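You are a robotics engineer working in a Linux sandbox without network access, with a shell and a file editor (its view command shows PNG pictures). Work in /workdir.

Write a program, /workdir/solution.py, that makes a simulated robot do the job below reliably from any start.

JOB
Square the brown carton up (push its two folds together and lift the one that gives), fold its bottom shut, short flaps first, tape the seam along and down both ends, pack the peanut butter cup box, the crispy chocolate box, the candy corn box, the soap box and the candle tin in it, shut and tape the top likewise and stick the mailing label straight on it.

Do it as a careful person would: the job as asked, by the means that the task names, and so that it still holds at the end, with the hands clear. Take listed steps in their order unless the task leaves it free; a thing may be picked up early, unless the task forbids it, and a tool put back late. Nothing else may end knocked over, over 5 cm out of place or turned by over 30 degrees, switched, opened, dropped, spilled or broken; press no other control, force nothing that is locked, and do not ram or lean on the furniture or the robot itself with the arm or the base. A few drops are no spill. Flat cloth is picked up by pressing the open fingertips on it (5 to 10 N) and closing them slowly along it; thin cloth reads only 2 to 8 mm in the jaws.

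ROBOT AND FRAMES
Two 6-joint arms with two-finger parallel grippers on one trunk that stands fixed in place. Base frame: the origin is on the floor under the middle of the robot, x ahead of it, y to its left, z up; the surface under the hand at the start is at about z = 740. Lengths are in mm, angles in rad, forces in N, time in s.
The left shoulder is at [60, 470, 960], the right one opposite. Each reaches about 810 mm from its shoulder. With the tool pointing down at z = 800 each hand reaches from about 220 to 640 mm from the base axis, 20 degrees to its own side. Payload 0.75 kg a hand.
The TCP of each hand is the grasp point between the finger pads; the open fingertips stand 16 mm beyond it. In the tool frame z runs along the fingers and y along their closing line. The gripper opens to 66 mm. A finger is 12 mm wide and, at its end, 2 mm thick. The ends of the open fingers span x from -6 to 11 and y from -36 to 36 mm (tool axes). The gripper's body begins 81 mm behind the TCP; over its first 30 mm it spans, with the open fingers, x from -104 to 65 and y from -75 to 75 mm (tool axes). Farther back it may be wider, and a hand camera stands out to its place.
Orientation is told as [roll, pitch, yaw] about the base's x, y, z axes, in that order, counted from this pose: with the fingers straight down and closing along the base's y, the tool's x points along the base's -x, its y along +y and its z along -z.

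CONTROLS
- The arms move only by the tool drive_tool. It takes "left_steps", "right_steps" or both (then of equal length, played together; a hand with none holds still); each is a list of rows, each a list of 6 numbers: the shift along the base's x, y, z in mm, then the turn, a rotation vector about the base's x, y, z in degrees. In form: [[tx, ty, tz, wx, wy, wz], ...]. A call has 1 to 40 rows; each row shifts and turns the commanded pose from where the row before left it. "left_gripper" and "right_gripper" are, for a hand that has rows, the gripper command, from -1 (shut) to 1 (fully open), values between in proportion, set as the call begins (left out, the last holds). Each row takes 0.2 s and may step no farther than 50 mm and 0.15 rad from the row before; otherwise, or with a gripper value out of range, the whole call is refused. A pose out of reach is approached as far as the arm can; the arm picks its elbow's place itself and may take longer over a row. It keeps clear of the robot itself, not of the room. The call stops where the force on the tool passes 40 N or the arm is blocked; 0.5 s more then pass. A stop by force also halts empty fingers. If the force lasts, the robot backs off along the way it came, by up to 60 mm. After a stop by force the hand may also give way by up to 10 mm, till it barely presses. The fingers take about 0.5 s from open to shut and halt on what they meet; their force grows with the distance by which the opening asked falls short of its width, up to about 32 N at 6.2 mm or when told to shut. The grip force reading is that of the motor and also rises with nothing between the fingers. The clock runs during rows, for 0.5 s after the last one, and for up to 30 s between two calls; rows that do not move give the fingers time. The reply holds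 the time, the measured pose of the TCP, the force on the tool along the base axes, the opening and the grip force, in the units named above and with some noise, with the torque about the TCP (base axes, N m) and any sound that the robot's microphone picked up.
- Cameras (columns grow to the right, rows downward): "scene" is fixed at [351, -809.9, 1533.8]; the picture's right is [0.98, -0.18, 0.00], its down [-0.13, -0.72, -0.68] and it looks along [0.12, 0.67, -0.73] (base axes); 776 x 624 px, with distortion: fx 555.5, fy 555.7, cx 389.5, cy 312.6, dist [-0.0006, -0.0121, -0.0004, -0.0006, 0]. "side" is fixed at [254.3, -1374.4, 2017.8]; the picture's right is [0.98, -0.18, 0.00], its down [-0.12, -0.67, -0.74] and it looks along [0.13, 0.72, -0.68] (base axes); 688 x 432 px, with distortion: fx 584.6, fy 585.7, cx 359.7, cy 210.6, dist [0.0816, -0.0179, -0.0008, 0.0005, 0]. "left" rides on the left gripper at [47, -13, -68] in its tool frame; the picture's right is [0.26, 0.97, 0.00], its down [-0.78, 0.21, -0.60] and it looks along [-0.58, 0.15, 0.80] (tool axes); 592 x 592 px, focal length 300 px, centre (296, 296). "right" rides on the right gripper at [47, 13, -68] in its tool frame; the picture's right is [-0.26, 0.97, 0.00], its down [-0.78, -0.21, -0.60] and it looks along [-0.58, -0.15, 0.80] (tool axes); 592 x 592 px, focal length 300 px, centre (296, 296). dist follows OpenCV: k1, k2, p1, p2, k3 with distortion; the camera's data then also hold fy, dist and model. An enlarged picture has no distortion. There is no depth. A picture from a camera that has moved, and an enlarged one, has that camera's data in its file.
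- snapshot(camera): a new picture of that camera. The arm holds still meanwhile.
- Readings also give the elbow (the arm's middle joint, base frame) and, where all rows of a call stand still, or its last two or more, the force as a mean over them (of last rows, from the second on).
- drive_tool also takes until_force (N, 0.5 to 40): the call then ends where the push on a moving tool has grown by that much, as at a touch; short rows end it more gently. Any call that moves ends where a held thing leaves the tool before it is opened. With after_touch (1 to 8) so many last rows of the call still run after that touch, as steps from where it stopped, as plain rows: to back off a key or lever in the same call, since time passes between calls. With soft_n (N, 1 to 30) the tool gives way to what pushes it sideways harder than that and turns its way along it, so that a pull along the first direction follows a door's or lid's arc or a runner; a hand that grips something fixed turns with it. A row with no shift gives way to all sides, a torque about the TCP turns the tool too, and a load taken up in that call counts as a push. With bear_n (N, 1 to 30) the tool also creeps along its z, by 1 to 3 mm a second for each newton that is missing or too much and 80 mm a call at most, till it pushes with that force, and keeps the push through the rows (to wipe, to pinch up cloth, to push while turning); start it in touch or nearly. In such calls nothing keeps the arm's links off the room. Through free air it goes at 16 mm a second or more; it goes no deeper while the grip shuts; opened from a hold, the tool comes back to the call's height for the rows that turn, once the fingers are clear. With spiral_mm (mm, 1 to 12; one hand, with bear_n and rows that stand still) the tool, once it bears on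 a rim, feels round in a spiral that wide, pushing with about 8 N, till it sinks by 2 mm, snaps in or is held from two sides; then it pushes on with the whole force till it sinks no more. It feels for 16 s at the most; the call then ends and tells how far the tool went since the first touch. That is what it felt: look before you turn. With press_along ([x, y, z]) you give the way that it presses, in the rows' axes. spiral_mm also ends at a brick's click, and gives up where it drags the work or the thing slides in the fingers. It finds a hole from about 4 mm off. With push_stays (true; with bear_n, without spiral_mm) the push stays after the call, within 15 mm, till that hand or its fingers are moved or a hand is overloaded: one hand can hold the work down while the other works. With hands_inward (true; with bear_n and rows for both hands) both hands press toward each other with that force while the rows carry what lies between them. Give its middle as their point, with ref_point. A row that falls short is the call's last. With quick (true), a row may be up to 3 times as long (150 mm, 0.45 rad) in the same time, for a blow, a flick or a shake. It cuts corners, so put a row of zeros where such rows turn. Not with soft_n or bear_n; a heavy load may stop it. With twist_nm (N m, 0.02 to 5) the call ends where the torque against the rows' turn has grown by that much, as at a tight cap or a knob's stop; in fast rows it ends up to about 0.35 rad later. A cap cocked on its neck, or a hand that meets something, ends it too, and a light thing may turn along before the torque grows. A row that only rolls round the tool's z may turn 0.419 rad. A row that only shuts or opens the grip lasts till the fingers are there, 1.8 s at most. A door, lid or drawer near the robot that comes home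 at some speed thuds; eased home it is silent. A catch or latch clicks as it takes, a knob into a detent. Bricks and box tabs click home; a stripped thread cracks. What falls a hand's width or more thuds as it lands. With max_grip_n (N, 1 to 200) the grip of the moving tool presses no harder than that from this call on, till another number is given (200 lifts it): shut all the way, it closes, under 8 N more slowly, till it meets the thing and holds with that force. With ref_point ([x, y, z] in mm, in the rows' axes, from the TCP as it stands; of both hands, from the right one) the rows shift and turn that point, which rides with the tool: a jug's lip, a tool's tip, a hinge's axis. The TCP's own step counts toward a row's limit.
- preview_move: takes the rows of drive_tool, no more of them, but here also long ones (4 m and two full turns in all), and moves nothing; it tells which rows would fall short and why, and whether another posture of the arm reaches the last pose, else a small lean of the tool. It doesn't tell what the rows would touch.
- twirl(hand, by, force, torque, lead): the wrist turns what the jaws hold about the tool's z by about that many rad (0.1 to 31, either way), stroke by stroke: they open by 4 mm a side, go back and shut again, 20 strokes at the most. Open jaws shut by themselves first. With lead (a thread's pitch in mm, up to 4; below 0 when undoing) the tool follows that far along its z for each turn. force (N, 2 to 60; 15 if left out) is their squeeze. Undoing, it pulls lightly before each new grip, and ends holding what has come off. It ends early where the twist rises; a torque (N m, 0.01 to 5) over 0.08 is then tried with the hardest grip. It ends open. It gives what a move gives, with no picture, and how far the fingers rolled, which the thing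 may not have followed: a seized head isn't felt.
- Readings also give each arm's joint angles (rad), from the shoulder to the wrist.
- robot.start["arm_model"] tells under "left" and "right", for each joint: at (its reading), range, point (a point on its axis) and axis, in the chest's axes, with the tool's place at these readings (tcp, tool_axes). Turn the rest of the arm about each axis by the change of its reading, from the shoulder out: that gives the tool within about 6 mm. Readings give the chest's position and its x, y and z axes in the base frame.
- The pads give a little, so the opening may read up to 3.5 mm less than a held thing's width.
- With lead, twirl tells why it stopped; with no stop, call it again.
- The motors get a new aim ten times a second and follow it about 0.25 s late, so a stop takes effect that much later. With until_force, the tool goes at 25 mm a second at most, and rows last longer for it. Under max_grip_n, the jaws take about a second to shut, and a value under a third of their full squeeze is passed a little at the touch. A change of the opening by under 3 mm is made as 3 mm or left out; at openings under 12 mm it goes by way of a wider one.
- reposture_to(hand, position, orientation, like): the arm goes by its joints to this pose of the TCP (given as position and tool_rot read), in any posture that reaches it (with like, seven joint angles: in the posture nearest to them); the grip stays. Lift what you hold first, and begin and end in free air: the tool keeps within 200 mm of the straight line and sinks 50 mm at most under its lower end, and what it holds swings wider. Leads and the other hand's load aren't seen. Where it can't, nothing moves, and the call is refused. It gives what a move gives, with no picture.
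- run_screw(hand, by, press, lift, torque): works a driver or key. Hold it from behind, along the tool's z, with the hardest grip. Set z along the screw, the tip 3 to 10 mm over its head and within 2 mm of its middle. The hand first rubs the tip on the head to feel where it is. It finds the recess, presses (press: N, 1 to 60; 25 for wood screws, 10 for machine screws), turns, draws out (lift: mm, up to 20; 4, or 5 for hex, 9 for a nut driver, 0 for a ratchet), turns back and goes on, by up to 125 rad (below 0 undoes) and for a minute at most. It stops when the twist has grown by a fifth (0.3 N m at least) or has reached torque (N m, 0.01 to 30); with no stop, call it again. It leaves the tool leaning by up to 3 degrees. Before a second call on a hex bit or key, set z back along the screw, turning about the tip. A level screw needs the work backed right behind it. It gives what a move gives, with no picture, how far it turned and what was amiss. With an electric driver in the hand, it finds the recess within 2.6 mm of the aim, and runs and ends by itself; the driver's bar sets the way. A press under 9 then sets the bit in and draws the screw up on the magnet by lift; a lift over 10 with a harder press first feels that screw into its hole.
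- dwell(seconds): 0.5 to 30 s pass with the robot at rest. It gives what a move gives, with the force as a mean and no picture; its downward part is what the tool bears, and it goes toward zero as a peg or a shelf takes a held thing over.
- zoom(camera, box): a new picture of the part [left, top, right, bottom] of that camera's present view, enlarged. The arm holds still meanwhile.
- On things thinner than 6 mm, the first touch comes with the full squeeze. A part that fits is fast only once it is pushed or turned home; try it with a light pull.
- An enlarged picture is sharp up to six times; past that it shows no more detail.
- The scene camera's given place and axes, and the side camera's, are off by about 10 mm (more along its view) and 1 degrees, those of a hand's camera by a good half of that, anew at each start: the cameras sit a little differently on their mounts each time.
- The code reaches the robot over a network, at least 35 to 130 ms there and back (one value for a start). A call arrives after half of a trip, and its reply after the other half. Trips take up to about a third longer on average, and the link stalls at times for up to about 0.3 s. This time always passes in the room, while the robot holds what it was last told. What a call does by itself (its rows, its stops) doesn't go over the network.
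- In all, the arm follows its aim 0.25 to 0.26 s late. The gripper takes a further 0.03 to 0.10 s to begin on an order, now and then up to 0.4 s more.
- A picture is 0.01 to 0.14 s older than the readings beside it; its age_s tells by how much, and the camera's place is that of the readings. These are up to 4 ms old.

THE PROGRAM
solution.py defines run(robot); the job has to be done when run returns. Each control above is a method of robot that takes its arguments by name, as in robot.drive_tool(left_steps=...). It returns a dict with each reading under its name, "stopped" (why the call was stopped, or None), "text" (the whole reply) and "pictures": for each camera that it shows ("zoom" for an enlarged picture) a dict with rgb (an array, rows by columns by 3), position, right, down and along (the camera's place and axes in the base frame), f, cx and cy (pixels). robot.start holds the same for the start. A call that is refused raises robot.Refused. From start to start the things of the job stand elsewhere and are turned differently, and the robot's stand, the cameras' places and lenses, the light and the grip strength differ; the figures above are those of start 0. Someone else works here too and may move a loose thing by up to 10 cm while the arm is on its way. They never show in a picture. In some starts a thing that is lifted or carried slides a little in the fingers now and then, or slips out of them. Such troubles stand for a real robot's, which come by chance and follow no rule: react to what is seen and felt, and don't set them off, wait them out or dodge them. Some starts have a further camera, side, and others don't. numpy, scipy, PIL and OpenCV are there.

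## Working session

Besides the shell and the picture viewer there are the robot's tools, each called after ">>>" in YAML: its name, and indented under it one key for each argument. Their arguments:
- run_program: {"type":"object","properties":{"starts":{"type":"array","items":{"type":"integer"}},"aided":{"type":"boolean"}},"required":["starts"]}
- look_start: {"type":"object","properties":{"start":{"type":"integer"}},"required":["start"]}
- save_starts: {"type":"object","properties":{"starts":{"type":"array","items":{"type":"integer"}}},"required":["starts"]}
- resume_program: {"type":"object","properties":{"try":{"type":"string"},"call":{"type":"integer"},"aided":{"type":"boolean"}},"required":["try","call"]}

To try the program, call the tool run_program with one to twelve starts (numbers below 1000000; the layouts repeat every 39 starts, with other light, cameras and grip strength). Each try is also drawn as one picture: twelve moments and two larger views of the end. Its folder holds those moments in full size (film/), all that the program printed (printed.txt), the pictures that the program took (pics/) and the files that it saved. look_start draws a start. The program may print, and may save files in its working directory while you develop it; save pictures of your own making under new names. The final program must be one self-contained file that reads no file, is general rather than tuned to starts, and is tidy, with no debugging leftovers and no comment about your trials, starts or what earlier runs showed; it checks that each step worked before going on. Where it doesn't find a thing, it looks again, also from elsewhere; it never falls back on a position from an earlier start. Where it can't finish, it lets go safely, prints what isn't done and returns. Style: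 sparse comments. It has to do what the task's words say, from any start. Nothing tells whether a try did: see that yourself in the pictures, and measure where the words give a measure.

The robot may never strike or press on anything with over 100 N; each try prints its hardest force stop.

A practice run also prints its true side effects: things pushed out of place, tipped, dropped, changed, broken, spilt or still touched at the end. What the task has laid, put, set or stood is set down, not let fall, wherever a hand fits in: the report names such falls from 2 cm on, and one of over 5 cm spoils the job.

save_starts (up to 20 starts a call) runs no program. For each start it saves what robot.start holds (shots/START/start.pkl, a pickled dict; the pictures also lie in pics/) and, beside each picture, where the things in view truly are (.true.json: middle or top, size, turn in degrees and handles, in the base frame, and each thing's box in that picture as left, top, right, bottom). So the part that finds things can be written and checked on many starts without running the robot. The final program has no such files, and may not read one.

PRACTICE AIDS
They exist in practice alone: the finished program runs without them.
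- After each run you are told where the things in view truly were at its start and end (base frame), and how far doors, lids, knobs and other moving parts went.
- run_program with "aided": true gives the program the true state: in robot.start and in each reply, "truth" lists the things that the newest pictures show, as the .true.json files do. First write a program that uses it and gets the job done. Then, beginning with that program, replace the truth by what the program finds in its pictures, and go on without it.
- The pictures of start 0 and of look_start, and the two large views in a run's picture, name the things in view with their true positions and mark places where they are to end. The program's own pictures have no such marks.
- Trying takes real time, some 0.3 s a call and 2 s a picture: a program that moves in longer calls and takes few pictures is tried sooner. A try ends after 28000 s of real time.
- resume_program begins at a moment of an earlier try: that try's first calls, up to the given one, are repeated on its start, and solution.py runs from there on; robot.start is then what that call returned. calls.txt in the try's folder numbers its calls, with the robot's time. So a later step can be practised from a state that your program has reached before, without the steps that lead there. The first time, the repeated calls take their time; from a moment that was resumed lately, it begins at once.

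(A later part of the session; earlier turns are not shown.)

```bash
cd /workdir; cat src/f_job.py
```

```text
# ---------------------------------------------------------------- the job

class Job(Rig):
    def __init__(self, robot):
        super().__init__(robot)
        self.bench, self.box, self.shape, self.angles = None, None, 'flat', {}
        self.slant, self.grasp, self.gun_home = 2, None, None

    # ------------------------------------------------------------ looking and moving about

    @property
    def rim(self):
        return RIM[self.shape]

    def look(self, hands=HANDS):
        return [View(self.arms[h], self.call('snapshot', camera=h)['pictures'][h]) for h in hands]

    def clear_height(self):
        shut = self.shape in RIM and min(self.angles.values(), default=0) > 40
        return max(850, HEIGHT[self.shape] + (-5 if shut else 25))

    def approach(self, poses, **options):
        self.swing({h: raised(h, pose, self.clear_height()) for h, pose in poses.items()}, **options)
        self.move(poses, speed=22)
        self.settle(poses)

    def rise(self, hands=HANDS):
        for h in hands:
            self.arms[h].trim = ZERO
        self.move({h: raised(h, self.arms[h].goal, self.clear_height()) for h in hands})

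    def inspect(self, shape=None, guess=None):
        """Both hands go to where they see the carton, and it is found anew."""
        self.shape, guess = shape or self.shape, guess or self.box
        self.rise()
        for turn in (0, 22, -18):
            self.swing(by_hand(lambda h: lookout(h, guess, HEIGHT[self.shape], turn)), left_gripper=1, right_gripper=1)
            if self.find_carton(self.look(), guess):
                return
        raise Trouble('the carton is not to be seen')

    def survey(self):
        views = []
        for h in HANDS:
            self.reposture(h, station(h, 0))
        for index in range(6):
            self.swing(by_hand(lambda h: station(h, index)), left_gripper=1, right_gripper=1)
            views += self.look()
        self.calibrate(views)
        self.find_things(views)
        self.gun_home = self.bench.gun
        self.inspect()

    def calibrate(self, views):
        for h, (offsets, mount_error) in calibration(views).items():
            arm = self.arms[h]
            arm.q, arm.offsets, arm.mount_error = arm.q + offsets - arm.offsets, offsets, mount_error
            arm.goal = forward(h, arm.q)

    # ------------------------------------------------------------ squaring and turning

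    def slide_flat(self, spot):
        flat = self.box
        self.approach(by_hand(lambda h: on_flat(h, flat, 14)))
        self.move(by_hand(lambda h: on_flat(h, flat, 0, 6)), speed=6)
        self.move(both(lambda h, s: on_flat(h, flat.toward(spot, s), 0, 6), (0.5, 1)), speed=6, turn=1.5)
        self.move(by_hand(lambda h: on_flat(h, spot, 20)), speed=10)
        self.inspect(guess=spot)

    def square_up(self, height):
        """Pushes the folds together, lifts the right one, and shears the walls past square so that they stay."""
        first, flat = self.slant, self.box.moved(0, 85 * cos(self.slant) - 85)
        shift = self.bench.shift_for_tube(flat, self.spot) * (first < 60)
        left, right = self.arms.values()

        def pose(h, angle, gap=0, above=0, force=1):
            place = flat.moved(0, -np.interp(angle, [max(first, 28), max(first, 76) + 1], [0, shift]))
            if h == 'left':
                return backing(place, angle, gap, above, force)
            return raising(place, angle, gap, above + (height if first < 8 else -4), force)
        self.approach(by_hand(lambda h: pose(h, first, 9, 14, 0)), left_gripper=-1, right_gripper=1)
        self.move(by_hand(lambda h: pose(h, first, 6, 0, 0)), speed=4)
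        self.settle(HANDS if first < 8 else (), 1.2)
        self.move(by_hand(lambda h: pose(h, first, force=0.3)), speed=3)
        if abs((left.error - right.error) @ flat.t) > 13:
            raise Trouble('a finger has slipped over its fold')
        self.move(by_hand(lambda h: pose(h, first)))
        if first < 8:
            before = (left.error - right.error) @ flat.t
            self.move(both(pose, steps(first, 22, 2)))
            if not -4.5 < (left.error - right.error) @ flat.t - before < 12:
                self.move(both(lambda h, angle: pose(h, angle, force=0.3), steps(22, first, 3)))
                raise Trouble('the fold does not give')
        self.shape = 'tube'
        self.move(both(pose, steps(max(first, 22), 90, 3)))
        self.move({'left': [pose('left', 90, *way, 0) for way in ((25, 10), (90, 90), (150, 190))]})
        self.move({'right': [pose('right', angle) for angle in steps(90, 137, 4)]})
        self.wait(8)
        self.move({'right': [pose('right', angle, force=angle / 50 - 1.8) for angle in steps(135, 105, 6)]
                   + [pose('right', 100, 10, 50, 0)]})
        self.inspect(guess=flat.moved(0, 85 - shift))

    def tip_up(self, spot):
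        """Takes the lying carton by its near short flaps and stands it on its far end."""
        box, shape = self.box, 'bottom up' if self.shape == 'tube' else 'upright'
        depth = HALF_DEPTH + (FLAP if self.shape == 'tube' else SKIN)
        style = pinch_style(spot, depth)
        self.approach(by_hand(lambda h: pinching(h, box, depth, style, out=62)))
        self.move(both(lambda h, out: pinching(h, box, depth, style, out=out), (16, 0)), speed=12, turn=4)
        self.grip(HANDS, 0, 4, max_grip_n=200)
        for arm in self.arms.values():
            arm.loads = [(-Z, TIP)]
        self.move(both(lambda h, angle: pinching(h, box.toward(spot, angle / 90), depth, style, angle, 18),
                       steps(0, 90, 6)), speed=14, turn=4)
        self.shape, self.angles = shape, {}
        for arm in self.arms.values():
            arm.loads = []
        self.move(by_hand(lambda h: pinching(h, spot, depth, style, 90, -1)), speed=4)
        self.grip(HANDS, 66, 3)
        self.move(by_hand(lambda h: raised(h, pinching(h, spot, depth, style, 90, out=25), HEIGHT[shape] - 15)))
        self.inspect(guess=spot)

    def twist(self, spot):
        """Turns the standing carton on the table, by two of its corners."""
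        box, rim = self.box, self.rim
        self.approach(by_hand(lambda h: caging(h, box, rim, 22, 10)))
        self.move(by_hand(lambda h: caging(h, box, rim)), speed=8)
        self.move(both(lambda h, share: caging(h, box.toward(spot, share), rim), steps(0, 1, 0.1)[1:]), speed=10, turn=3)
        self.move(by_hand(lambda h: caging(h, spot, rim, 25, 10)), speed=12)
        self.inspect(guess=spot)

    def tip_over(self, spot):
        """Clamps the carton that stands bottom up between the hands and lays it on a long side."""
        box = self.box
        self.approach(by_hand(lambda h: clamping(h, box, out=25)), left_gripper=0.33, right_gripper=0.33)
        self.move(both(lambda h, push: clamping(h, box, out=push[0], force=push[1]), [(3, 0), (0, 6)]), speed=6)
        for arm in self.arms.values():
            arm.loads = [(-Z, TIP)]
        self.move(both(lambda h, angle: clamping(h, box.toward(spot, angle / 90), angle, 18, force=6), steps(0, 90, 6)),
                  speed=10, turn=4)
        self.shape = 'on its side'
        for arm in self.arms.values():
            arm.loads = []
        self.move(by_hand(lambda h: clamping(h, spot, 90, force=6)), speed=4)
        self.move(both(lambda h, out: clamping(h, spot, 90, out / 3, out), (3, 30)), speed=8)
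        self.inspect(guess=spot)

    # ------------------------------------------------------------ folding

    def fold_short_flaps(self, depths):
        """A flap stays down only when it has been bent well past level for a while."""
        box, rim = self.box, self.rim
        first = by_hand(lambda h: min(self.angles['short', h], 85))

        def pose(h, share, out=0):
            return on_short_flap(h, box, rim, first[h] + (depths[h] - first[h]) * share, out)
        self.approach(by_hand(lambda h: pose(h, 0, 22)))
        self.move(both(pose, steps(0, 1, 0.05)), speed=10)
        self.wait(10)
        self.move(by_hand(lambda h: [on_short_flap(h, box, rim, depths[h] * share, 6) for share in steps(1, 0.55, 0.1)]))
        self.inspect()

    def fold_long_flaps(self):
        box, rim = self.box, self.rim
        first = by_hand(lambda h: min(self.angles['long', h], 60))
        self.approach(by_hand(lambda h: on_long_flap(h, box, rim, first[h], 28)), left_gripper=-1, right_gripper=-1)
        self.move(both(lambda h, s: on_long_flap(h, box, rim, first[h] + (90 - first[h]) * s), steps(0, 1, 0.08)), speed=10)
        self.hold_long_flaps()

    def fold_long_flaps_over_contents(self):
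        """The short flap over the treats springs back, so it is held till the near long flap lies over it."""
        box, rim = self.box, self.rim

        def holding_short(angle, out=0):
            return on_short_flap('left', box, rim, angle, out, 30, 55)
        first = self.angles['short', 'left']
        self.approach({'left': holding_short(first, 22), 'right': on_long_flap('right', box, rim, 0, 28)},
                      left_gripper=-1, right_gripper=-1)
        self.move({'left': [holding_short(angle) for angle in steps(first, 97, 8)]}, speed=10)
        self.move({'right': [on_long_flap('right', box, rim, angle) for angle in steps(0, 42, 7)]}, speed=10)
        self.move({'left': [holding_short(90, 8), holding_short(90, 8) + 45 * box.t + 40 * Z]})
        self.rise(['left'])
        self.approach({'left': on_long_flap('left', box, rim, 0, 28)})
        self.move({'left': [on_long_flap('left', box, rim, angle) for angle in steps(0, 42, 7)]}, speed=10)
        self.move(both(lambda h, angle: on_long_flap(h, box, rim, angle), steps(42, 90, 7)), speed=10)
        self.hold_long_flaps()

    def hold_long_flaps(self):
        box, rim = self.box, self.rim
        self.move(by_hand(lambda h: on_long_flap(h, box, rim, 90, press=2)))
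        self.wait(10)
        self.move(both(lambda h, angle: on_long_flap(h, box, rim, angle, 6), steps(90, 40, 10)))
        self.inspect()

    # ------------------------------------------------------------ taping

    def take_gun(self):
        right, plain = self.arms['right'], Grasp(0)
        self.swing({'right': plain.lying(self.bench.gun, 150)})
        for above in (150, 60):
            self.move({'right': plain.lying(self.bench.gun, above)})
            self.settle(['right'])
            if not self.find_gun(self.look(['right'])):
                raise Trouble('the tape gun is not to be seen')
        gun = self.bench.gun
        self.move({'right': plain.lying(gun, 40)}, speed=12)
        self.move({'right': plain.lying(gun)}, speed=7)
        self.settle(['right'])
        self.grip(['right'], 0, 5, max_grip_n=200)
        if not 17 < right.opening < 26:
            raise Trouble('the handle of the tape gun is not in the hand')
        self.grasp = Grasp(4)
        right.loads = self.grasp.loads
        self.move({'right': [plain.lying(gun, above) for above in (25, 60, 100, 150)]}, speed=10)

    def return_gun(self):
        right, grasp, home = self.arms['right'], self.grasp, self.gun_home
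        self.swing({'right': grasp.lying(home, 170)}, turn=4)
        self.move({'right': [grasp.lying(home, above) for above in (110, 70, 35)]}, speed=15)
        self.settle(['right'])
        self.move({'right': grasp.lying(home)}, speed=5)
        right.loads, right.point, self.grasp, self.bench.gun = [], TIP, None, home
        self.move({'right': right.goal})
        self.grip(['right'], 66, 4)
        self.move({'right': [grasp.lying(home, above) for above in (30, 70, 120)]}, speed=15)

    def roll(self, points, force=ZERO, steer=None):
        """Rolls the gun through the points, and then corrects its course along the axes given."""
        self.move({'right': [self.grasp.rolling(self.box, *point, force) for point in points]}, speed=5, turn=1.6)
        self.correct('right', self.box.n if steer is None else steer, 0.5)

    def roll_along_wall(self, points, side):
        box, right = self.box, self.arms['right']
        t, z, lean = points[0]
        self.settle(['right'], 3)
        right.trim = right.trim - box.t * (box.t @ right.trim)
        self.roll([(t + 2 * side, z, lean)], steer=[box.n, Z])
        for point in points:
            self.roll([point], -2.5 * side * Y, [box.n, Z])

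    def run_tape(self):
        box, rim, right = self.box, self.rim, self.arms['right']
        top = rim + SKIN
        first_end, seam, second_end = tape_track(top)
        z = seam[0][1]
        self.swing({'right': self.grasp.rolling(box, -205, max(top - 20, 885), -20),
                    'left': watching('left', box.at(0, -150, top), box.yaw + 75, 270, top + 190)}, turn=4)
        self.find_grasp(self.look())
        right.point, right.loads = self.grasp.roller, self.grasp.loads
        self.approach({'left': straddling(box, rim, 56)})
        self.move({'left': straddling(box, rim, 0, 8)}, speed=7)

        self.move({'right': self.grasp.rolling(box, -152, *first_end[0][1:])}, speed=10, turn=3)
        self.roll_along_wall(first_end, -1)
        self.roll([(-141, top - 6, -37), (-141, z + 10, -25), (-114, z + 9, -5)], steer=[box.n, box.t])
        right.trim = right.trim * (1, 1, 0)
        for point in seam[:3]:
            self.roll([point], -6.5 * Z)
        self.move({'left': [straddling(box, rim, 30) + 25 * box.t, steadying(box, rim, 50) + 45 * box.n + 90 * box.t,
                            steadying(box, rim, 40) + 45 * box.n]})
        for point in seam[3:-1]:
            self.roll([point], -6.5 * Z)
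        self.move({'left': steadying(box, rim, 14)})
        self.move({'left': steadying(box, rim, 0, 8)}, speed=6)
        self.roll(seam[-1:], -6.5 * Z)
        self.roll([(116, z + 8, 42), (146, z + 8, 44), (146, *second_end[0][1:])], steer=np.eye(3))
        self.roll_along_wall(second_end, 1)
        t, z, _ = second_end[-1]
        self.roll([(t, z, 32)], -2.5 * Y)
        self.move({'right': self.grasp.rolling(box, t + 25, z, 30)}, speed=6)

        self.shift({'left': 50 * Z + 50 * box.n})
        self.swing({'left': lookout('left', box, HEIGHT[self.shape], 20) + 70 * Y})
        self.move({'right': [self.grasp.rolling(box, *point) for point in
                             [(t + 25, top + 40, 25), (0, top + 45, 20), (-170, top + 45, -5)]]}, speed=20, turn=4)

    def tape(self):
        self.take_gun()
        self.run_tape()
        self.return_gun()
        self.inspect()

    # ------------------------------------------------------------ packing

    def locate(self, treat):
        for turn in (0, 35, -35):
            place = self.bench.treats[treat]
            heading = bearing(SHOULDER['left'] - place.at()) + turn
            self.swing({'left': watching('left', place.at(z=760), heading, 110, 1020)}, left_gripper=1)
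            if self.find_treat(treat, self.look(['left'])):
                return
        raise Trouble(f'the {treat.name} is not to be seen')

    def pick(self, treat, lean):
        """Comes down on the treat, looking once more from just above it."""
        for _ in range(4):
            place = self.bench.treats[treat]
            inward = bearing(SHOULDER['left'] - place.at())
            yaw = inward if treat.length == treat.width else inward + wrap(place.yaw - inward, 180)
            if lean == treat.lean:
                yaw = 120 + wrap(yaw - 120, 180)
            pose = holding(treat, place.at(z=self.bench.level(place)), rot(Z, yaw), lean)
            if norm((self.arms['left'].goal.p - pose.p)[:2]) > 20:
                self.swing({'left': raised('left', pose, 860)})
            self.move({'left': pose + 42 * Z})
            self.settle(['left'])
            if not self.find_treat(treat, self.look(['left'])):
                raise Trouble(f'the {treat.name} is gone')
            if self.bench.treats[treat].near(place, 3, 360 if treat.length == treat.width else 5):
                break
        self.move({'left': pose}, speed=8)
        self.grip(['left'], 0, 3, max_grip_n=18)
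        if abs(self.arms['left'].opening - treat.width) > 6:
            raise Trouble(f'the {treat.name} is not in the hand')
        self.move({'left': pose + 55 * Z}, speed=12)

    def bring_nearer(self, treat, lean):
        spot = self.bench.spot_for_treat(treat, self.box)
        self.pick(treat, lean)
        pose = holding(treat, spot.at(z=self.bench.level(spot)), spot.R, lean)
        self.move({'left': [pose + 55 * Z, pose + 12 * Z]}, speed=18)
        self.settle(['left'])
        self.move({'left': pose + -Z}, speed=4)
        self.grip(['left'], 66, 3)
        self.move({'left': pose + 70 * Z})
        self.bench.treats[treat] = spot

    def pack(self, treat):
        self.locate(treat)
        place = self.bench.treats[treat]
        inward = bearing(SHOULDER['left'] - place.at())
        R = rot(Z, inward if treat.length == treat.width else inward + wrap(place.yaw - inward, 180))
        lean = easiest(lambda lean: strain('left', holding(treat, place.at(z=BOARD), R, lean)) - 8, range(0, 50, 4))
        if lean:
            self.bring_nearer(treat, lean + 4)
        self.pick(treat, treat.lean)
        box, floor, entry = self.box, TABLE + 7.5 + treat.base, 42 + treat.offset
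        self.move({'left': raised('left', self.arms['left'].goal, 975)})
        self.swing({'left': stowing(treat, box, entry, 942)})
        self.settle(['left'])
        self.move({'left': stowing(treat, box, entry if treat.offset else treat.t, floor + 40)}, speed=20)
        self.move({'left': stowing(treat, box, treat.t - 8, floor + 8)}, speed=10)
        self.settle(['left'])
        self.move({'left': stowing(treat, box, treat.t, floor - 1)}, speed=4)
        self.grip(['left'], treat.width + 9, 3)
        del self.bench.treats[treat]
        self.move({'left': stowing(treat, box, treat.t, floor + 25)}, speed=8)
        self.move({'left': [stowing(treat, box, entry if treat.offset else treat.t, floor + 60),
                            stowing(treat, box, entry, 938)]})
        self.inspect()

    # ------------------------------------------------------------ labelling

    def label(self):
        top = self.rim + SKIN
        for turn in (0, 30, -30):
            label = self.bench.label
            self.swing({'right': watching('right', label.at(z=LABEL_Z), label.yaw + 180 + turn, 110, 1040)})
            if self.find_label(self.look(['right'])):
                break
        else:
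            raise Trouble('the label is not to be seen')
        label, spot = self.bench.label, self.box.moved(-40, 0, 90)
        self.approach({'right': holding_label(label, LABEL_Z, 35)}, right_gripper=0.55)
        self.move({'right': holding_label(label, LABEL_Z, 0, -2)}, speed=8)
        self.settle(['right'], 1.5)
        self.grip(['right'], 0, 4, max_grip_n=200)
        self.move({'right': [holding_label(label, LABEL_Z, *way) for way in ((-5, 20), (-14, 55), (-14, 115))]}, speed=10)
        self.swing({'right': holding_label(spot, top, -24, 95), 'left': patting(spot, top, 90, 110)})
        self.move({'right': holding_label(spot, top, -24, 66)})
        self.settle(['right'], 1.5)
        aim_at = self.find_label_in_hand(self.look(), spot)
        self.move({'right': holding_label(aim_at, top, -24, 66)})
        self.settle(['right'], 1.5)
        self.move({'right': [holding_label(aim_at, top, *way) for way in ((-24, 55), (-12, 35), (-4, 18), (0, 2))]}, speed=5)
        self.move({'left': patting(spot, top, 38, 15)}, left_gripper=0.3)
        self.pat(spot, 38)
        self.pat(spot, 0)
        self.grip(['right'], 16)
        self.move({'right': [holding_label(aim_at, top, 30), holding_label(aim_at, top, 60, 10)]}, speed=6)
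        self.move({'right': holding_label(aim_at, top, 110, 90)})
        self.pat(spot, -38)
        self.inspect()

    def pat(self, spot, along):
        top = self.rim + SKIN
        self.move({'left': [raised('left', self.arms['left'].goal, top + 20), patting(spot, top, along, 20)]}, speed=12)
        self.move({'left': patting(spot, top, along, 0, 6)}, speed=7)

    # ------------------------------------------------------------ the steps

    def step_square(self):
        self.spot = self.bench.spot_for_bottom()
        for _ in range(2):
            spot = self.bench.spot_for_flat(self.box, self.spot)
            if not spot.near(self.box, 5, 2):
                self.slide_flat(spot)
        self.square_up(0)

    def step_stand(self):
        self.tip_up(self.spot)

    def step_bottom_short(self):
        self.fold_short_flaps({'left': 150, 'right': 150})

    def step_bottom_long(self):
        self.fold_long_flaps()

    def step_twist(self):
        self.twist(self.bench.spot_for_taping(self.box, self.rim))

    def step_turn_over(self):
        self.twist(self.spot)
        self.spot = self.bench.spot_for_packing()
        self.tip_over(self.bench.spot_for_lying(self.spot))

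    def step_pack(self):
        for treat in TREATS:
            self.pack(treat)

    def step_top_short(self):
        self.fold_short_flaps({'left': 100, 'right': 150})

    STEPS = ['survey', 'step_square', 'step_stand', 'step_bottom_short', 'step_bottom_long', 'step_twist', 'tape',
             'step_turn_over', 'step_stand', 'step_pack', 'step_top_short', 'fold_long_flaps_over_contents',
             'step_twist', 'tape', 'label']
```

```bash
cd /workdir; cat dev/h.py; cat exp/full.py; cat build.py; cat dev/ed.py; cat sh.sh last.sh
```

```text
import sys,os,pickle,time
from sol import *
import sol
np.set_printoptions(precision=1, suppress=True, linewidth=220)
LOG=open('log.txt','a')
def log(*a): print(*a,file=LOG,flush=True)
Base=getattr(sol,'Job',Rig)
class Dev(Base):
    watch=['C']; verbose=False
    def __init__(s,robot,run=None,call=0,old=False):
        os.makedirs('st',exist_ok=True); s.count=call; s.truth=None; s.time=0
        if run and not old:
            d=pickle.load(open(f'/workdir/runs/{run}/st/{call}','rb')); s.__dict__.update(d); s.robot=robot
        elif run:
            n,cal,raw,cmd,mem=pickle.load(open(f'/workdir/runs/{run}/st/{call}','rb')); Rig.__init__(s,robot); s.cams=mem['cams']; s.old=mem
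            for h,a in s.arms.items(): a.offsets,a.mount_error=cal[h][:6],cal[h][6:]; a.restart()
        else:
            Base.__init__(s,robot)
            s.cams={c:{**{k:v for k,v in p.items() if k!='rgb'},'shape':p['rgb'].shape} for c,p in robot.start['pictures'].items()}
        s.reply=robot.start
    def save(s): pickle.dump({k:v for k,v in s.__dict__.items() if k not in('robot','reply','views')},open(f'st/{s.count}','wb'))
    def keep(s):
        if s.count and not os.path.exists(f'st/{s.count}'): s.save()
    def drive(s,paths,**k):
        s.keep(); before={h:s.arms[h].angles for h in paths}; Base.drive(s,paths,**k)
        with open('rec.pkl','ab') as f:
            for h in paths:
                a=s.arms[h]; pickle.dump(dict(n=s.count,h=h,q0=before[h],q=a.angles,qc=inverse(h,a.sent,a.angles),lead=a.lead,F=a.goal.F,point=a.point,loads=a.loads,off=a.offsets,opening=a.opening),f)
    def reposture(s,*a,**k): s.keep(); return Base.reposture(s,*a,**k)
    def call(s,control,**k):
        if control in('snapshot','dwell'): s.keep()
        r=Base.call(s,control,**k); s.count+=1
        if 'time' in r and control!='snapshot': s.reply=r; s.time=r['time']
        if r.get('truth'): s.truth=r['truth']
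        if r.get('stopped'): log('STOP',s.count,r['stopped'][:110])
        if r.get('heard') and s.verbose: log('  heard',s.count,r['heard'])
        return r
    def status(s,tag='',hands=HANDS):
        t=f'[{s.count}] {tag} t={s.time}'
        for h in hands:
            a=s.arms[h]; t+=f' | {h[0]} {a.tip} e{-a.error} r{np.degrees(norm(to_rotvec(a.goal.R@a.pose.R.T))):.1f} F{np.array(s.reply.get(h+"_force",0))} o{a.opening}'
        log(t)
    def peek(s,tag='',cam='scene',at=(430,0,830),r=330,show=True):
        c=s.cams[cam]; P=(vec(*at)-c['position'])@np.column_stack([c['right'],c['down'],c['along']]); u=P[:2]/P[2]*c['f']+(c['cx'],c['cy']); k=r*c['f']/norm(P); H,W=c['shape'][:2]
        box=[int(max(0,u[0]-k)),int(max(0,u[1]-k*.8)),int(min(W,u[0]+k)),int(min(H,u[1]+k*.8))]
        if not os.path.exists(f'st/{s.count}'): s.save()
        r=s.robot.zoom(camera=cam,box=box); s.count+=1
        cv2.imwrite(f'p{s.count:03d}_{tag}.png',r['pictures']['zoom']['rgb'][:,:,::-1]); s.truth=r.get('truth')
        if show and s.truth: s.show()
    def show(s):
        o=[]
        for t in s.truth:
            n=t['name'].replace('brown carton','C').replace(' flap','').replace('bottom','B').replace('top','T')
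            if 'now' in t: o.append(f"{n[2:]}={t['now']:.0f}")
            elif n in s.watch: o.append(f"{n} {t['centre']} y{t['yaw']} t{t['tilt']}")
        log('     ',', '.join(sorted(o)))
    def tr(s,cam='scene'): s.call('snapshot',camera=cam); s.truth and s.show()
    def thing(s,name): return next((t for t in s.truth or () if t['name']==name),None)
    def hp(s,h,tag=''):
        r=s.call('snapshot',camera=h); cv2.imwrite(f'p{s.count:03d}_{h[0]}{tag}.png',r['pictures'][h]['rgb'][:,:,::-1])
        a=s.arms[h]; pickle.dump((h,r['pictures'][h],a.angles,a.offsets,a.mount_error,r.get('truth')),open(f'view{s.count}.pkl','wb'))
from truth import *
def pack_view(v):
    d=dict(v.__dict__); d['rgb']=cv2.imencode('.png',v.rgb)[1]; return d
class Aided(Dev):
    """perception from the truth; records the views"""
    after=True
    def look(s,hands=HANDS):
        out=[]; s.seen={}
        for h in hands:
            s.truth=None; v=Base.look(s,[h])[0]; v.truth=s.truth; v.n=s.count; s.seen.update(names(s.truth)); out.append(v)
        return out
    def complete(s,f):
        for cam in ('scene','side','left','right'):
            r=f(s.seen)
            if r: return r
            if cam in s.cams: s.truth=None; s.call('snapshot',camera=cam); s.seen.update(names(s.truth))
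        return f(s.seen)
    def record(s,kind,views,**k):
        os.makedirs('vw',exist_ok=True)
        pickle.dump(dict(kind=kind,views=[pack_view(v) for v in views],truth=s.seen,shape=s.shape,box=s.box,angles=dict(s.angles),bench=s.bench,grasp=s.grasp,
            arms={h:(a.pose,a.opening) for h,a in s.arms.items()},**k),open(f'vw/{s.count:03d}_{kind}.pkl','wb'))
    def find_things(s,views):
        for v in views: v.adjust(s.arms[v.hand].offsets,s.arms[v.hand].mount_error); s.seen.update(names(v.truth))
        T=s.seen; lab=true_label(T); tr={t:true_treat(T,t) for t in TREATS}; tb=T['treat board']; ob=T['tool board']
        s.record('things',views)
        s.bench=Bench(lab.moved(-199,469),[(Place(*ob['centre'][:2],ob['yaw']+90),TOOL_BOARD),(Place(*tb['centre'][:2],tb['yaw']+90),TREAT_BOARD)],true_gun(T),lab,tr)
        s.box=true_box(T,'flat',None)[0]; log('things',s.box,tb,ob,s.bench.gun,lab)
    def find_carton(s,views,guess):
        r=s.complete(lambda T:true_box(T,s.shape,guess)); s.record('carton',views,guess=guess)
        if not r: log('no truth',sorted(s.seen)); return False
        s.box=r[0]; s.angles={k:v for k,v in r[1].items() if k[0]!='wall'}
        w=s.seen.get(C+' left wall',{}); f=s.seen.get(C,{}); s.slant=w.get('now',s.slant)
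        log(f'[{s.count}] t={s.time} {s.shape} {s.box} d{guess.local(s.box.c)[:2]} {s.box.yaw-guess.yaw:.1f} wall {w.get("now")} z {w.get("centre",[0]*3)[2]} tilt {f.get("tilt")}',' '.join(f'{k[0][0]}{k[1][0].upper()}={v:.0f}' for k,v in s.angles.items()))
        if s.shape!='flat' and abs(w.get('now',90)-90)>15: raise Trouble('not square')
        return True
    def find_gun(s,views):
        g=s.complete(true_gun); s.record('gun',views); s.bench.gun=g; return True
    def find_label(s,views):
        g=s.complete(true_label); s.record('label',views); s.bench.label=g; return True
    def find_treat(s,treat,views):
        g=s.complete(lambda T:true_treat(T,treat)); s.record('treat',views,treat=treat.name); s.bench.treats[treat]=g; return True
    def find_grasp(s,views):
        g=s.complete(lambda T:T.get('black tape gun')); s.record('grasp',views); P=s.arms['right'].pose
        c=(vec(*g['centre'])-P.p)@P.R; h=(vec(*g['handles'][0])-P.p)@P.R
        def res(x):
            G=Grasp(x[0],vec(x[1],0,x[2])); return np.r_[G.roller+G.R@vec(-141,50,0)-c,G.roller+G.R@vec(-235,33,0)-h,x[1:]*0.05]
        x=least_squares(res,[8,0,0]).x; s.grasp=Grasp(x[0],vec(x[1],0,x[2])); log('  grasp',x,res(x),s.arms['right'].opening)
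    def find_label_in_hand(s,views,spot):
        g=s.complete(lambda T:T.get('mailing label')); s.record('inhand',views,spot=spot); d=spot.local(vec(*g['centre'])); log('  label in hand',d,g['yaw'],g['tilt'],spot)
        return spot.moved(0,-d[1])
    def steps(s,first=0,last=99):
        for i,st in enumerate(s.STEPS):
            if first<=i<=last:
                s.save(); log(f'--- {i} {st} call {s.count} t={s.time}'); s.heard=''
                try: getattr(s,st)()
                except (Trouble,s.robot.Refused) as e: log('TROUBLE',e); s.status(); s.peek('trouble'); return
                if s.after: s.peek(st,show=False)
                if s.heard: log('  heard',s.heard[:600])
        s.wait(.5); s.save()
def run(robot):
    b=Aided(robot,'082_start16',101); b.verbose=True
    roll=b.roll
    def r(*a,**k):
        roll(*a,**k); A=b.arms['right']; log(' ',b.count,b.box.local(A.tip),b.box.R.T@-A.error,'F',b.box.R.T@b.reply['right_force'])
    Aided.roll=lambda s,*a,**k:r(*a,**k)
    b.steps(6,6)
"""build.py final | build.py <experiment file>"""
import sys,glob,shutil
src=''.join(open(f).read() for f in sorted(glob.glob('/workdir/src/*.py')))
open('/workdir/dev/sol.py','w').write(src)
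if len(sys.argv)>1:
    if sys.argv[1]=='final': open('/workdir/solution.py','w').write(src)
    else: open('/workdir/solution.py','w').write("import sys; sys.path.insert(0,'/workdir/dev')\nfrom h import *\n"+open(sys.argv[1]).read())
def sub(f,a,b):
    s=open(f).read(); assert a in s,(f,a); open(f,'w').write(s.replace(a,b,1))
def between(f,a,b,new):
    s=open(f).read(); i=s.index(a); j=s.index(b,i+1) if b else len(s); open(f,'w').write(s[:i]+new+s[j:])
A='/workdir/src/a_geometry.py'; B='/workdir/src/b_rig.py'; T='/workdir/src/c1_things.py'; V='/workdir/src/c2_vision.py'; P='/workdir/src/d_paths.py'; L='/workdir/src/e_plan.py'; J='/workdir/src/f_job.py'
#!/bin/bash
# show last run: log + montage of peeks
D=$(/workdir/last.sh); echo $D; cut -c1-${W:-260} $D/log.txt | tail -${N:-60}; grep -v "^truly" $D/printed.txt | tail -8 | cut -c1-300
python3 -c "import cv2,numpy;cv2.imwrite(\"/workdir/v/a.png\",numpy.zeros((8,8,3)))" 2>/dev/null; F=$(ls $D/p[0-9]*.png 2>/dev/null); [ -n "$F" ] && python3 /workdir/mont.py /workdir/v/a.png ${1:-4} ${2:-400} $F
#!/bin/bash
ls -d /workdir/runs/* | sort -t/ -k4 -n | tail -${1:-1} | head -1
```

```bash
cd /workdir; cat dev/truth.py dev/lay.py; cat mont.py; ls runs | tail -30; ls shots/0; ls shots/0/pics; df -h /workdir
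```

```text
"""true state from truth lists"""
from sol import *
def names(truth): return {t['name']:t for t in truth or ()}
C='brown carton'
def walls(T):
    W={k:vec(*T[n]['centre']) for k,n in(('front',C),('back',C+' back wall'),('left',C+' left wall'),('right',C+' right wall')) if n in T}
    return W
def true_box(T,shape,guess):
    """place, angles; None if the truth is not complete"""
    W=walls(T)
    if shape=='flat':
        if C not in T: return None
        return Place(*T[C]['centre'][:2],T[C]['yaw']+90).moved(0,-85),{}
    if not('left' in W and 'right' in W): return None
    c=(W['left']+W['right'])/2; t=W['left']-W['right']; yaw=guess.yaw+wrap(bearing(t)-90-guess.yaw,180)
    box=Place(c[0],c[1],yaw); A={}
    if shape in RIM:
        end='bottom' if shape=='bottom up' else 'top'
        for side,kind in(('left','short'),('right','short'),('front','long'),('back','long')):
            f=T.get(f'{C} {side} {end} flap')
            if f is None: return None
            p=box.local(vec(*f['pivot'])); A[kind,'left' if p[1 if kind=='short' else 0]>0 else 'right']=f['now']
    else:
        if C+' left wall' in T: A['wall','left']=T[C+' left wall']['now']
    return box,A
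def true_gun(T):
    g=T.get('black tape gun')
    return g and Place(*g['centre'][:2],g['yaw']).moved(141,-50)
def true_label(T):
    g=T.get('mailing label')
    return g and Place(*g['centre'][:2],g['yaw']+90)
def true_treat(T,t):
    g=T.get(t.name)
    return g and Place(*g['centre'][:2],g['yaw'])
import sys; sys.path.insert(0,'/workdir/dev')
import json,numpy as np,cv2
from kin import *
def things(s):
    th={}
    for c in ['scene','left','right','side']:
        try: d=json.load(open(f'/workdir/shots/{s}/pics/000_{c}.true.json'))
        except: continue
        for t in d['things']: th[t['name']]=t
    return th
def rect(c,w,h,yaw):
    R=Rz(np.radians(yaw))[:2,:2]; return np.array([c[:2]+R@vec(a*w/2,b*h/2) for a,b in((1,1),(-1,1),(-1,-1),(1,-1))])
def layout(s):
    th=things(s);L={}
    c=th['brown carton'];L['yaw']=c['yaw']+90;R=Rz(np.radians(L['yaw']));L['c']=vec(*c['centre'])+R@vec(0,-85,0)
    l=th['mailing label'];L['tyaw']=l['yaw']+90;Rt=Rz(np.radians(L['tyaw']));L['label']=vec(*l['centre'])
    L['roller']=L['label']+Rt@vec(135,93,-46)
    L['treats']=[th[n] for n in('peanut butter cup box','crispy chocolate box','candy corn box','soap box','candle tin')]
    t=th['candle tin'];L['byaw']=t['yaw'];L['board']=vec(*t['centre'])+Rz(np.radians(t['yaw']))@vec(-9.5,128,0)
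    return L
if __name__=='__main__':
    ims=[]
    for s in range(39):
        L=layout(s);im=np.full((150,270,3),255,np.uint8);P=lambda p:np.array([(680-np.asarray(p)[...,1])/5,(860-np.asarray(p)[...,0])/5]).T.astype(np.int32)
        Rt=Rz(np.radians(L['tyaw']))
        cv2.fillPoly(im,[P(rect(L['label']+Rt@vec(-5,74,0),330,280,L['tyaw']))],(200,200,200))
        cv2.fillPoly(im,[P(rect(L['board'],200,320,L['byaw']))],(200,230,230))
        cv2.polylines(im,[P(rect(L['c'],274,410,L['yaw']))],1,(0,80,160))
        cv2.polylines(im,[P(rect(L['c'],101,410,L['yaw']))],1,(0,80,160))
        roll=L['roller']+Rt@vec(-109,58,0)
        cv2.circle(im,tuple(P(roll)),11,(0,128,255),-1);cv2.line(im,tuple(P(L['roller']+Rt@vec(-167,33,0))),tuple(P(L['roller']+Rt@vec(-294,33,0))),0,4)
        cv2.fillPoly(im,[P(rect(L['label']+Rt@vec(26,0,0),118,120,L['tyaw']))],(90,90,90))
        for t in L['treats']: cv2.fillPoly(im,[P(rect(vec(*t['centre']),*t['size'][:2],t['yaw']))],(0,160,0))
        for y in(470,-470): cv2.circle(im,tuple(P(vec(60,y))),118,(255,150,150),1)
        cv2.putText(im,str(s),(2,12),0,0.45,(0,0,255));ims.append(im)
        R=Rz(np.radians(L['yaw']));fr=L['c']+R@vec(0,-205,0);fl=L['c']+R@vec(0,205,0)
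        dt=min(-cv2.pointPolygonTest(rect(vec(*t['centre']),*t['size'][:2],t['yaw']).astype(np.float32),tuple(fl[:2]),True) for t in L['treats'])
        db=-cv2.pointPolygonTest(rect(L['board'],200,320,L['byaw']).astype(np.float32),tuple(fl[:2]),True)
        dk=-cv2.pointPolygonTest(rect(L['label']+Rt@vec(-5,74,0),330,280,L['tyaw']).astype(np.float32),tuple(fr[:2]),True)
        print(s,'roll %.0f tb %.0f treat %.0f brd %.0f;'%(np.linalg.norm((fr-roll)[:2])-54,dk,dt,db),end=' ')
    ims+=[ims[0]*0]*3
    cv2.imwrite('/workdir/v/a.png',np.vstack([np.hstack(ims[i:i+7]) for i in range(0,42,7)]))
import sys,cv2,numpy as np,glob,os
# usage: mont.py out cols width files...
out,cols,w=sys.argv[1],int(sys.argv[2]),int(sys.argv[3])
ims=[]
for f in sys.argv[4:]:
    rot=False
    if f.endswith('@'): rot=True;f=f[:-1]
    im=cv2.imread(f)
    if rot: im=im[::-1,::-1].copy()
    im=cv2.resize(im,(w,int(im.shape[0]*w/im.shape[1])),interpolation=cv2.INTER_AREA)
    cv2.putText(im,os.path.basename(f)[:-4],(3,14),0,0.5,(0,255,0),1)
    ims.append(im)
h=max(i.shape[0] for i in ims)
ims=[np.pad(i,((0,h-i.shape[0]),(0,0),(0,0))) for i in ims]
while len(ims)%cols: ims.append(ims[0]*0)
cv2.imwrite(out,np.vstack([np.hstack(ims[i:i+cols]) for i in range(0,len(ims),cols)]))
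054_start63
055_start16
056_start16
057_start16
058_start16
059_start16
060_start16
061_start16
062_start16
063_start16
064_start16
065_start16
066_start35
067_start16
068_start16
069_start16
070_start16
071_start16
072_start16
073_start16
074_start16
075_start16
076_start16
077_start16
078_start16
079_start16
080_start16
081_start16
082_start16
083_start16
pics
start.pkl
000_left.json
000_left.png
000_left.true.json
000_right.json
000_right.png
000_right.true.json
000_scene.json
000_scene.png
000_scene.true.json
000_side.json
000_side.png
000_side.true.json
Filesystem      Size  Used Avail Use% Mounted on
/dev/vda        252G  2.8G   79G   4% /
```

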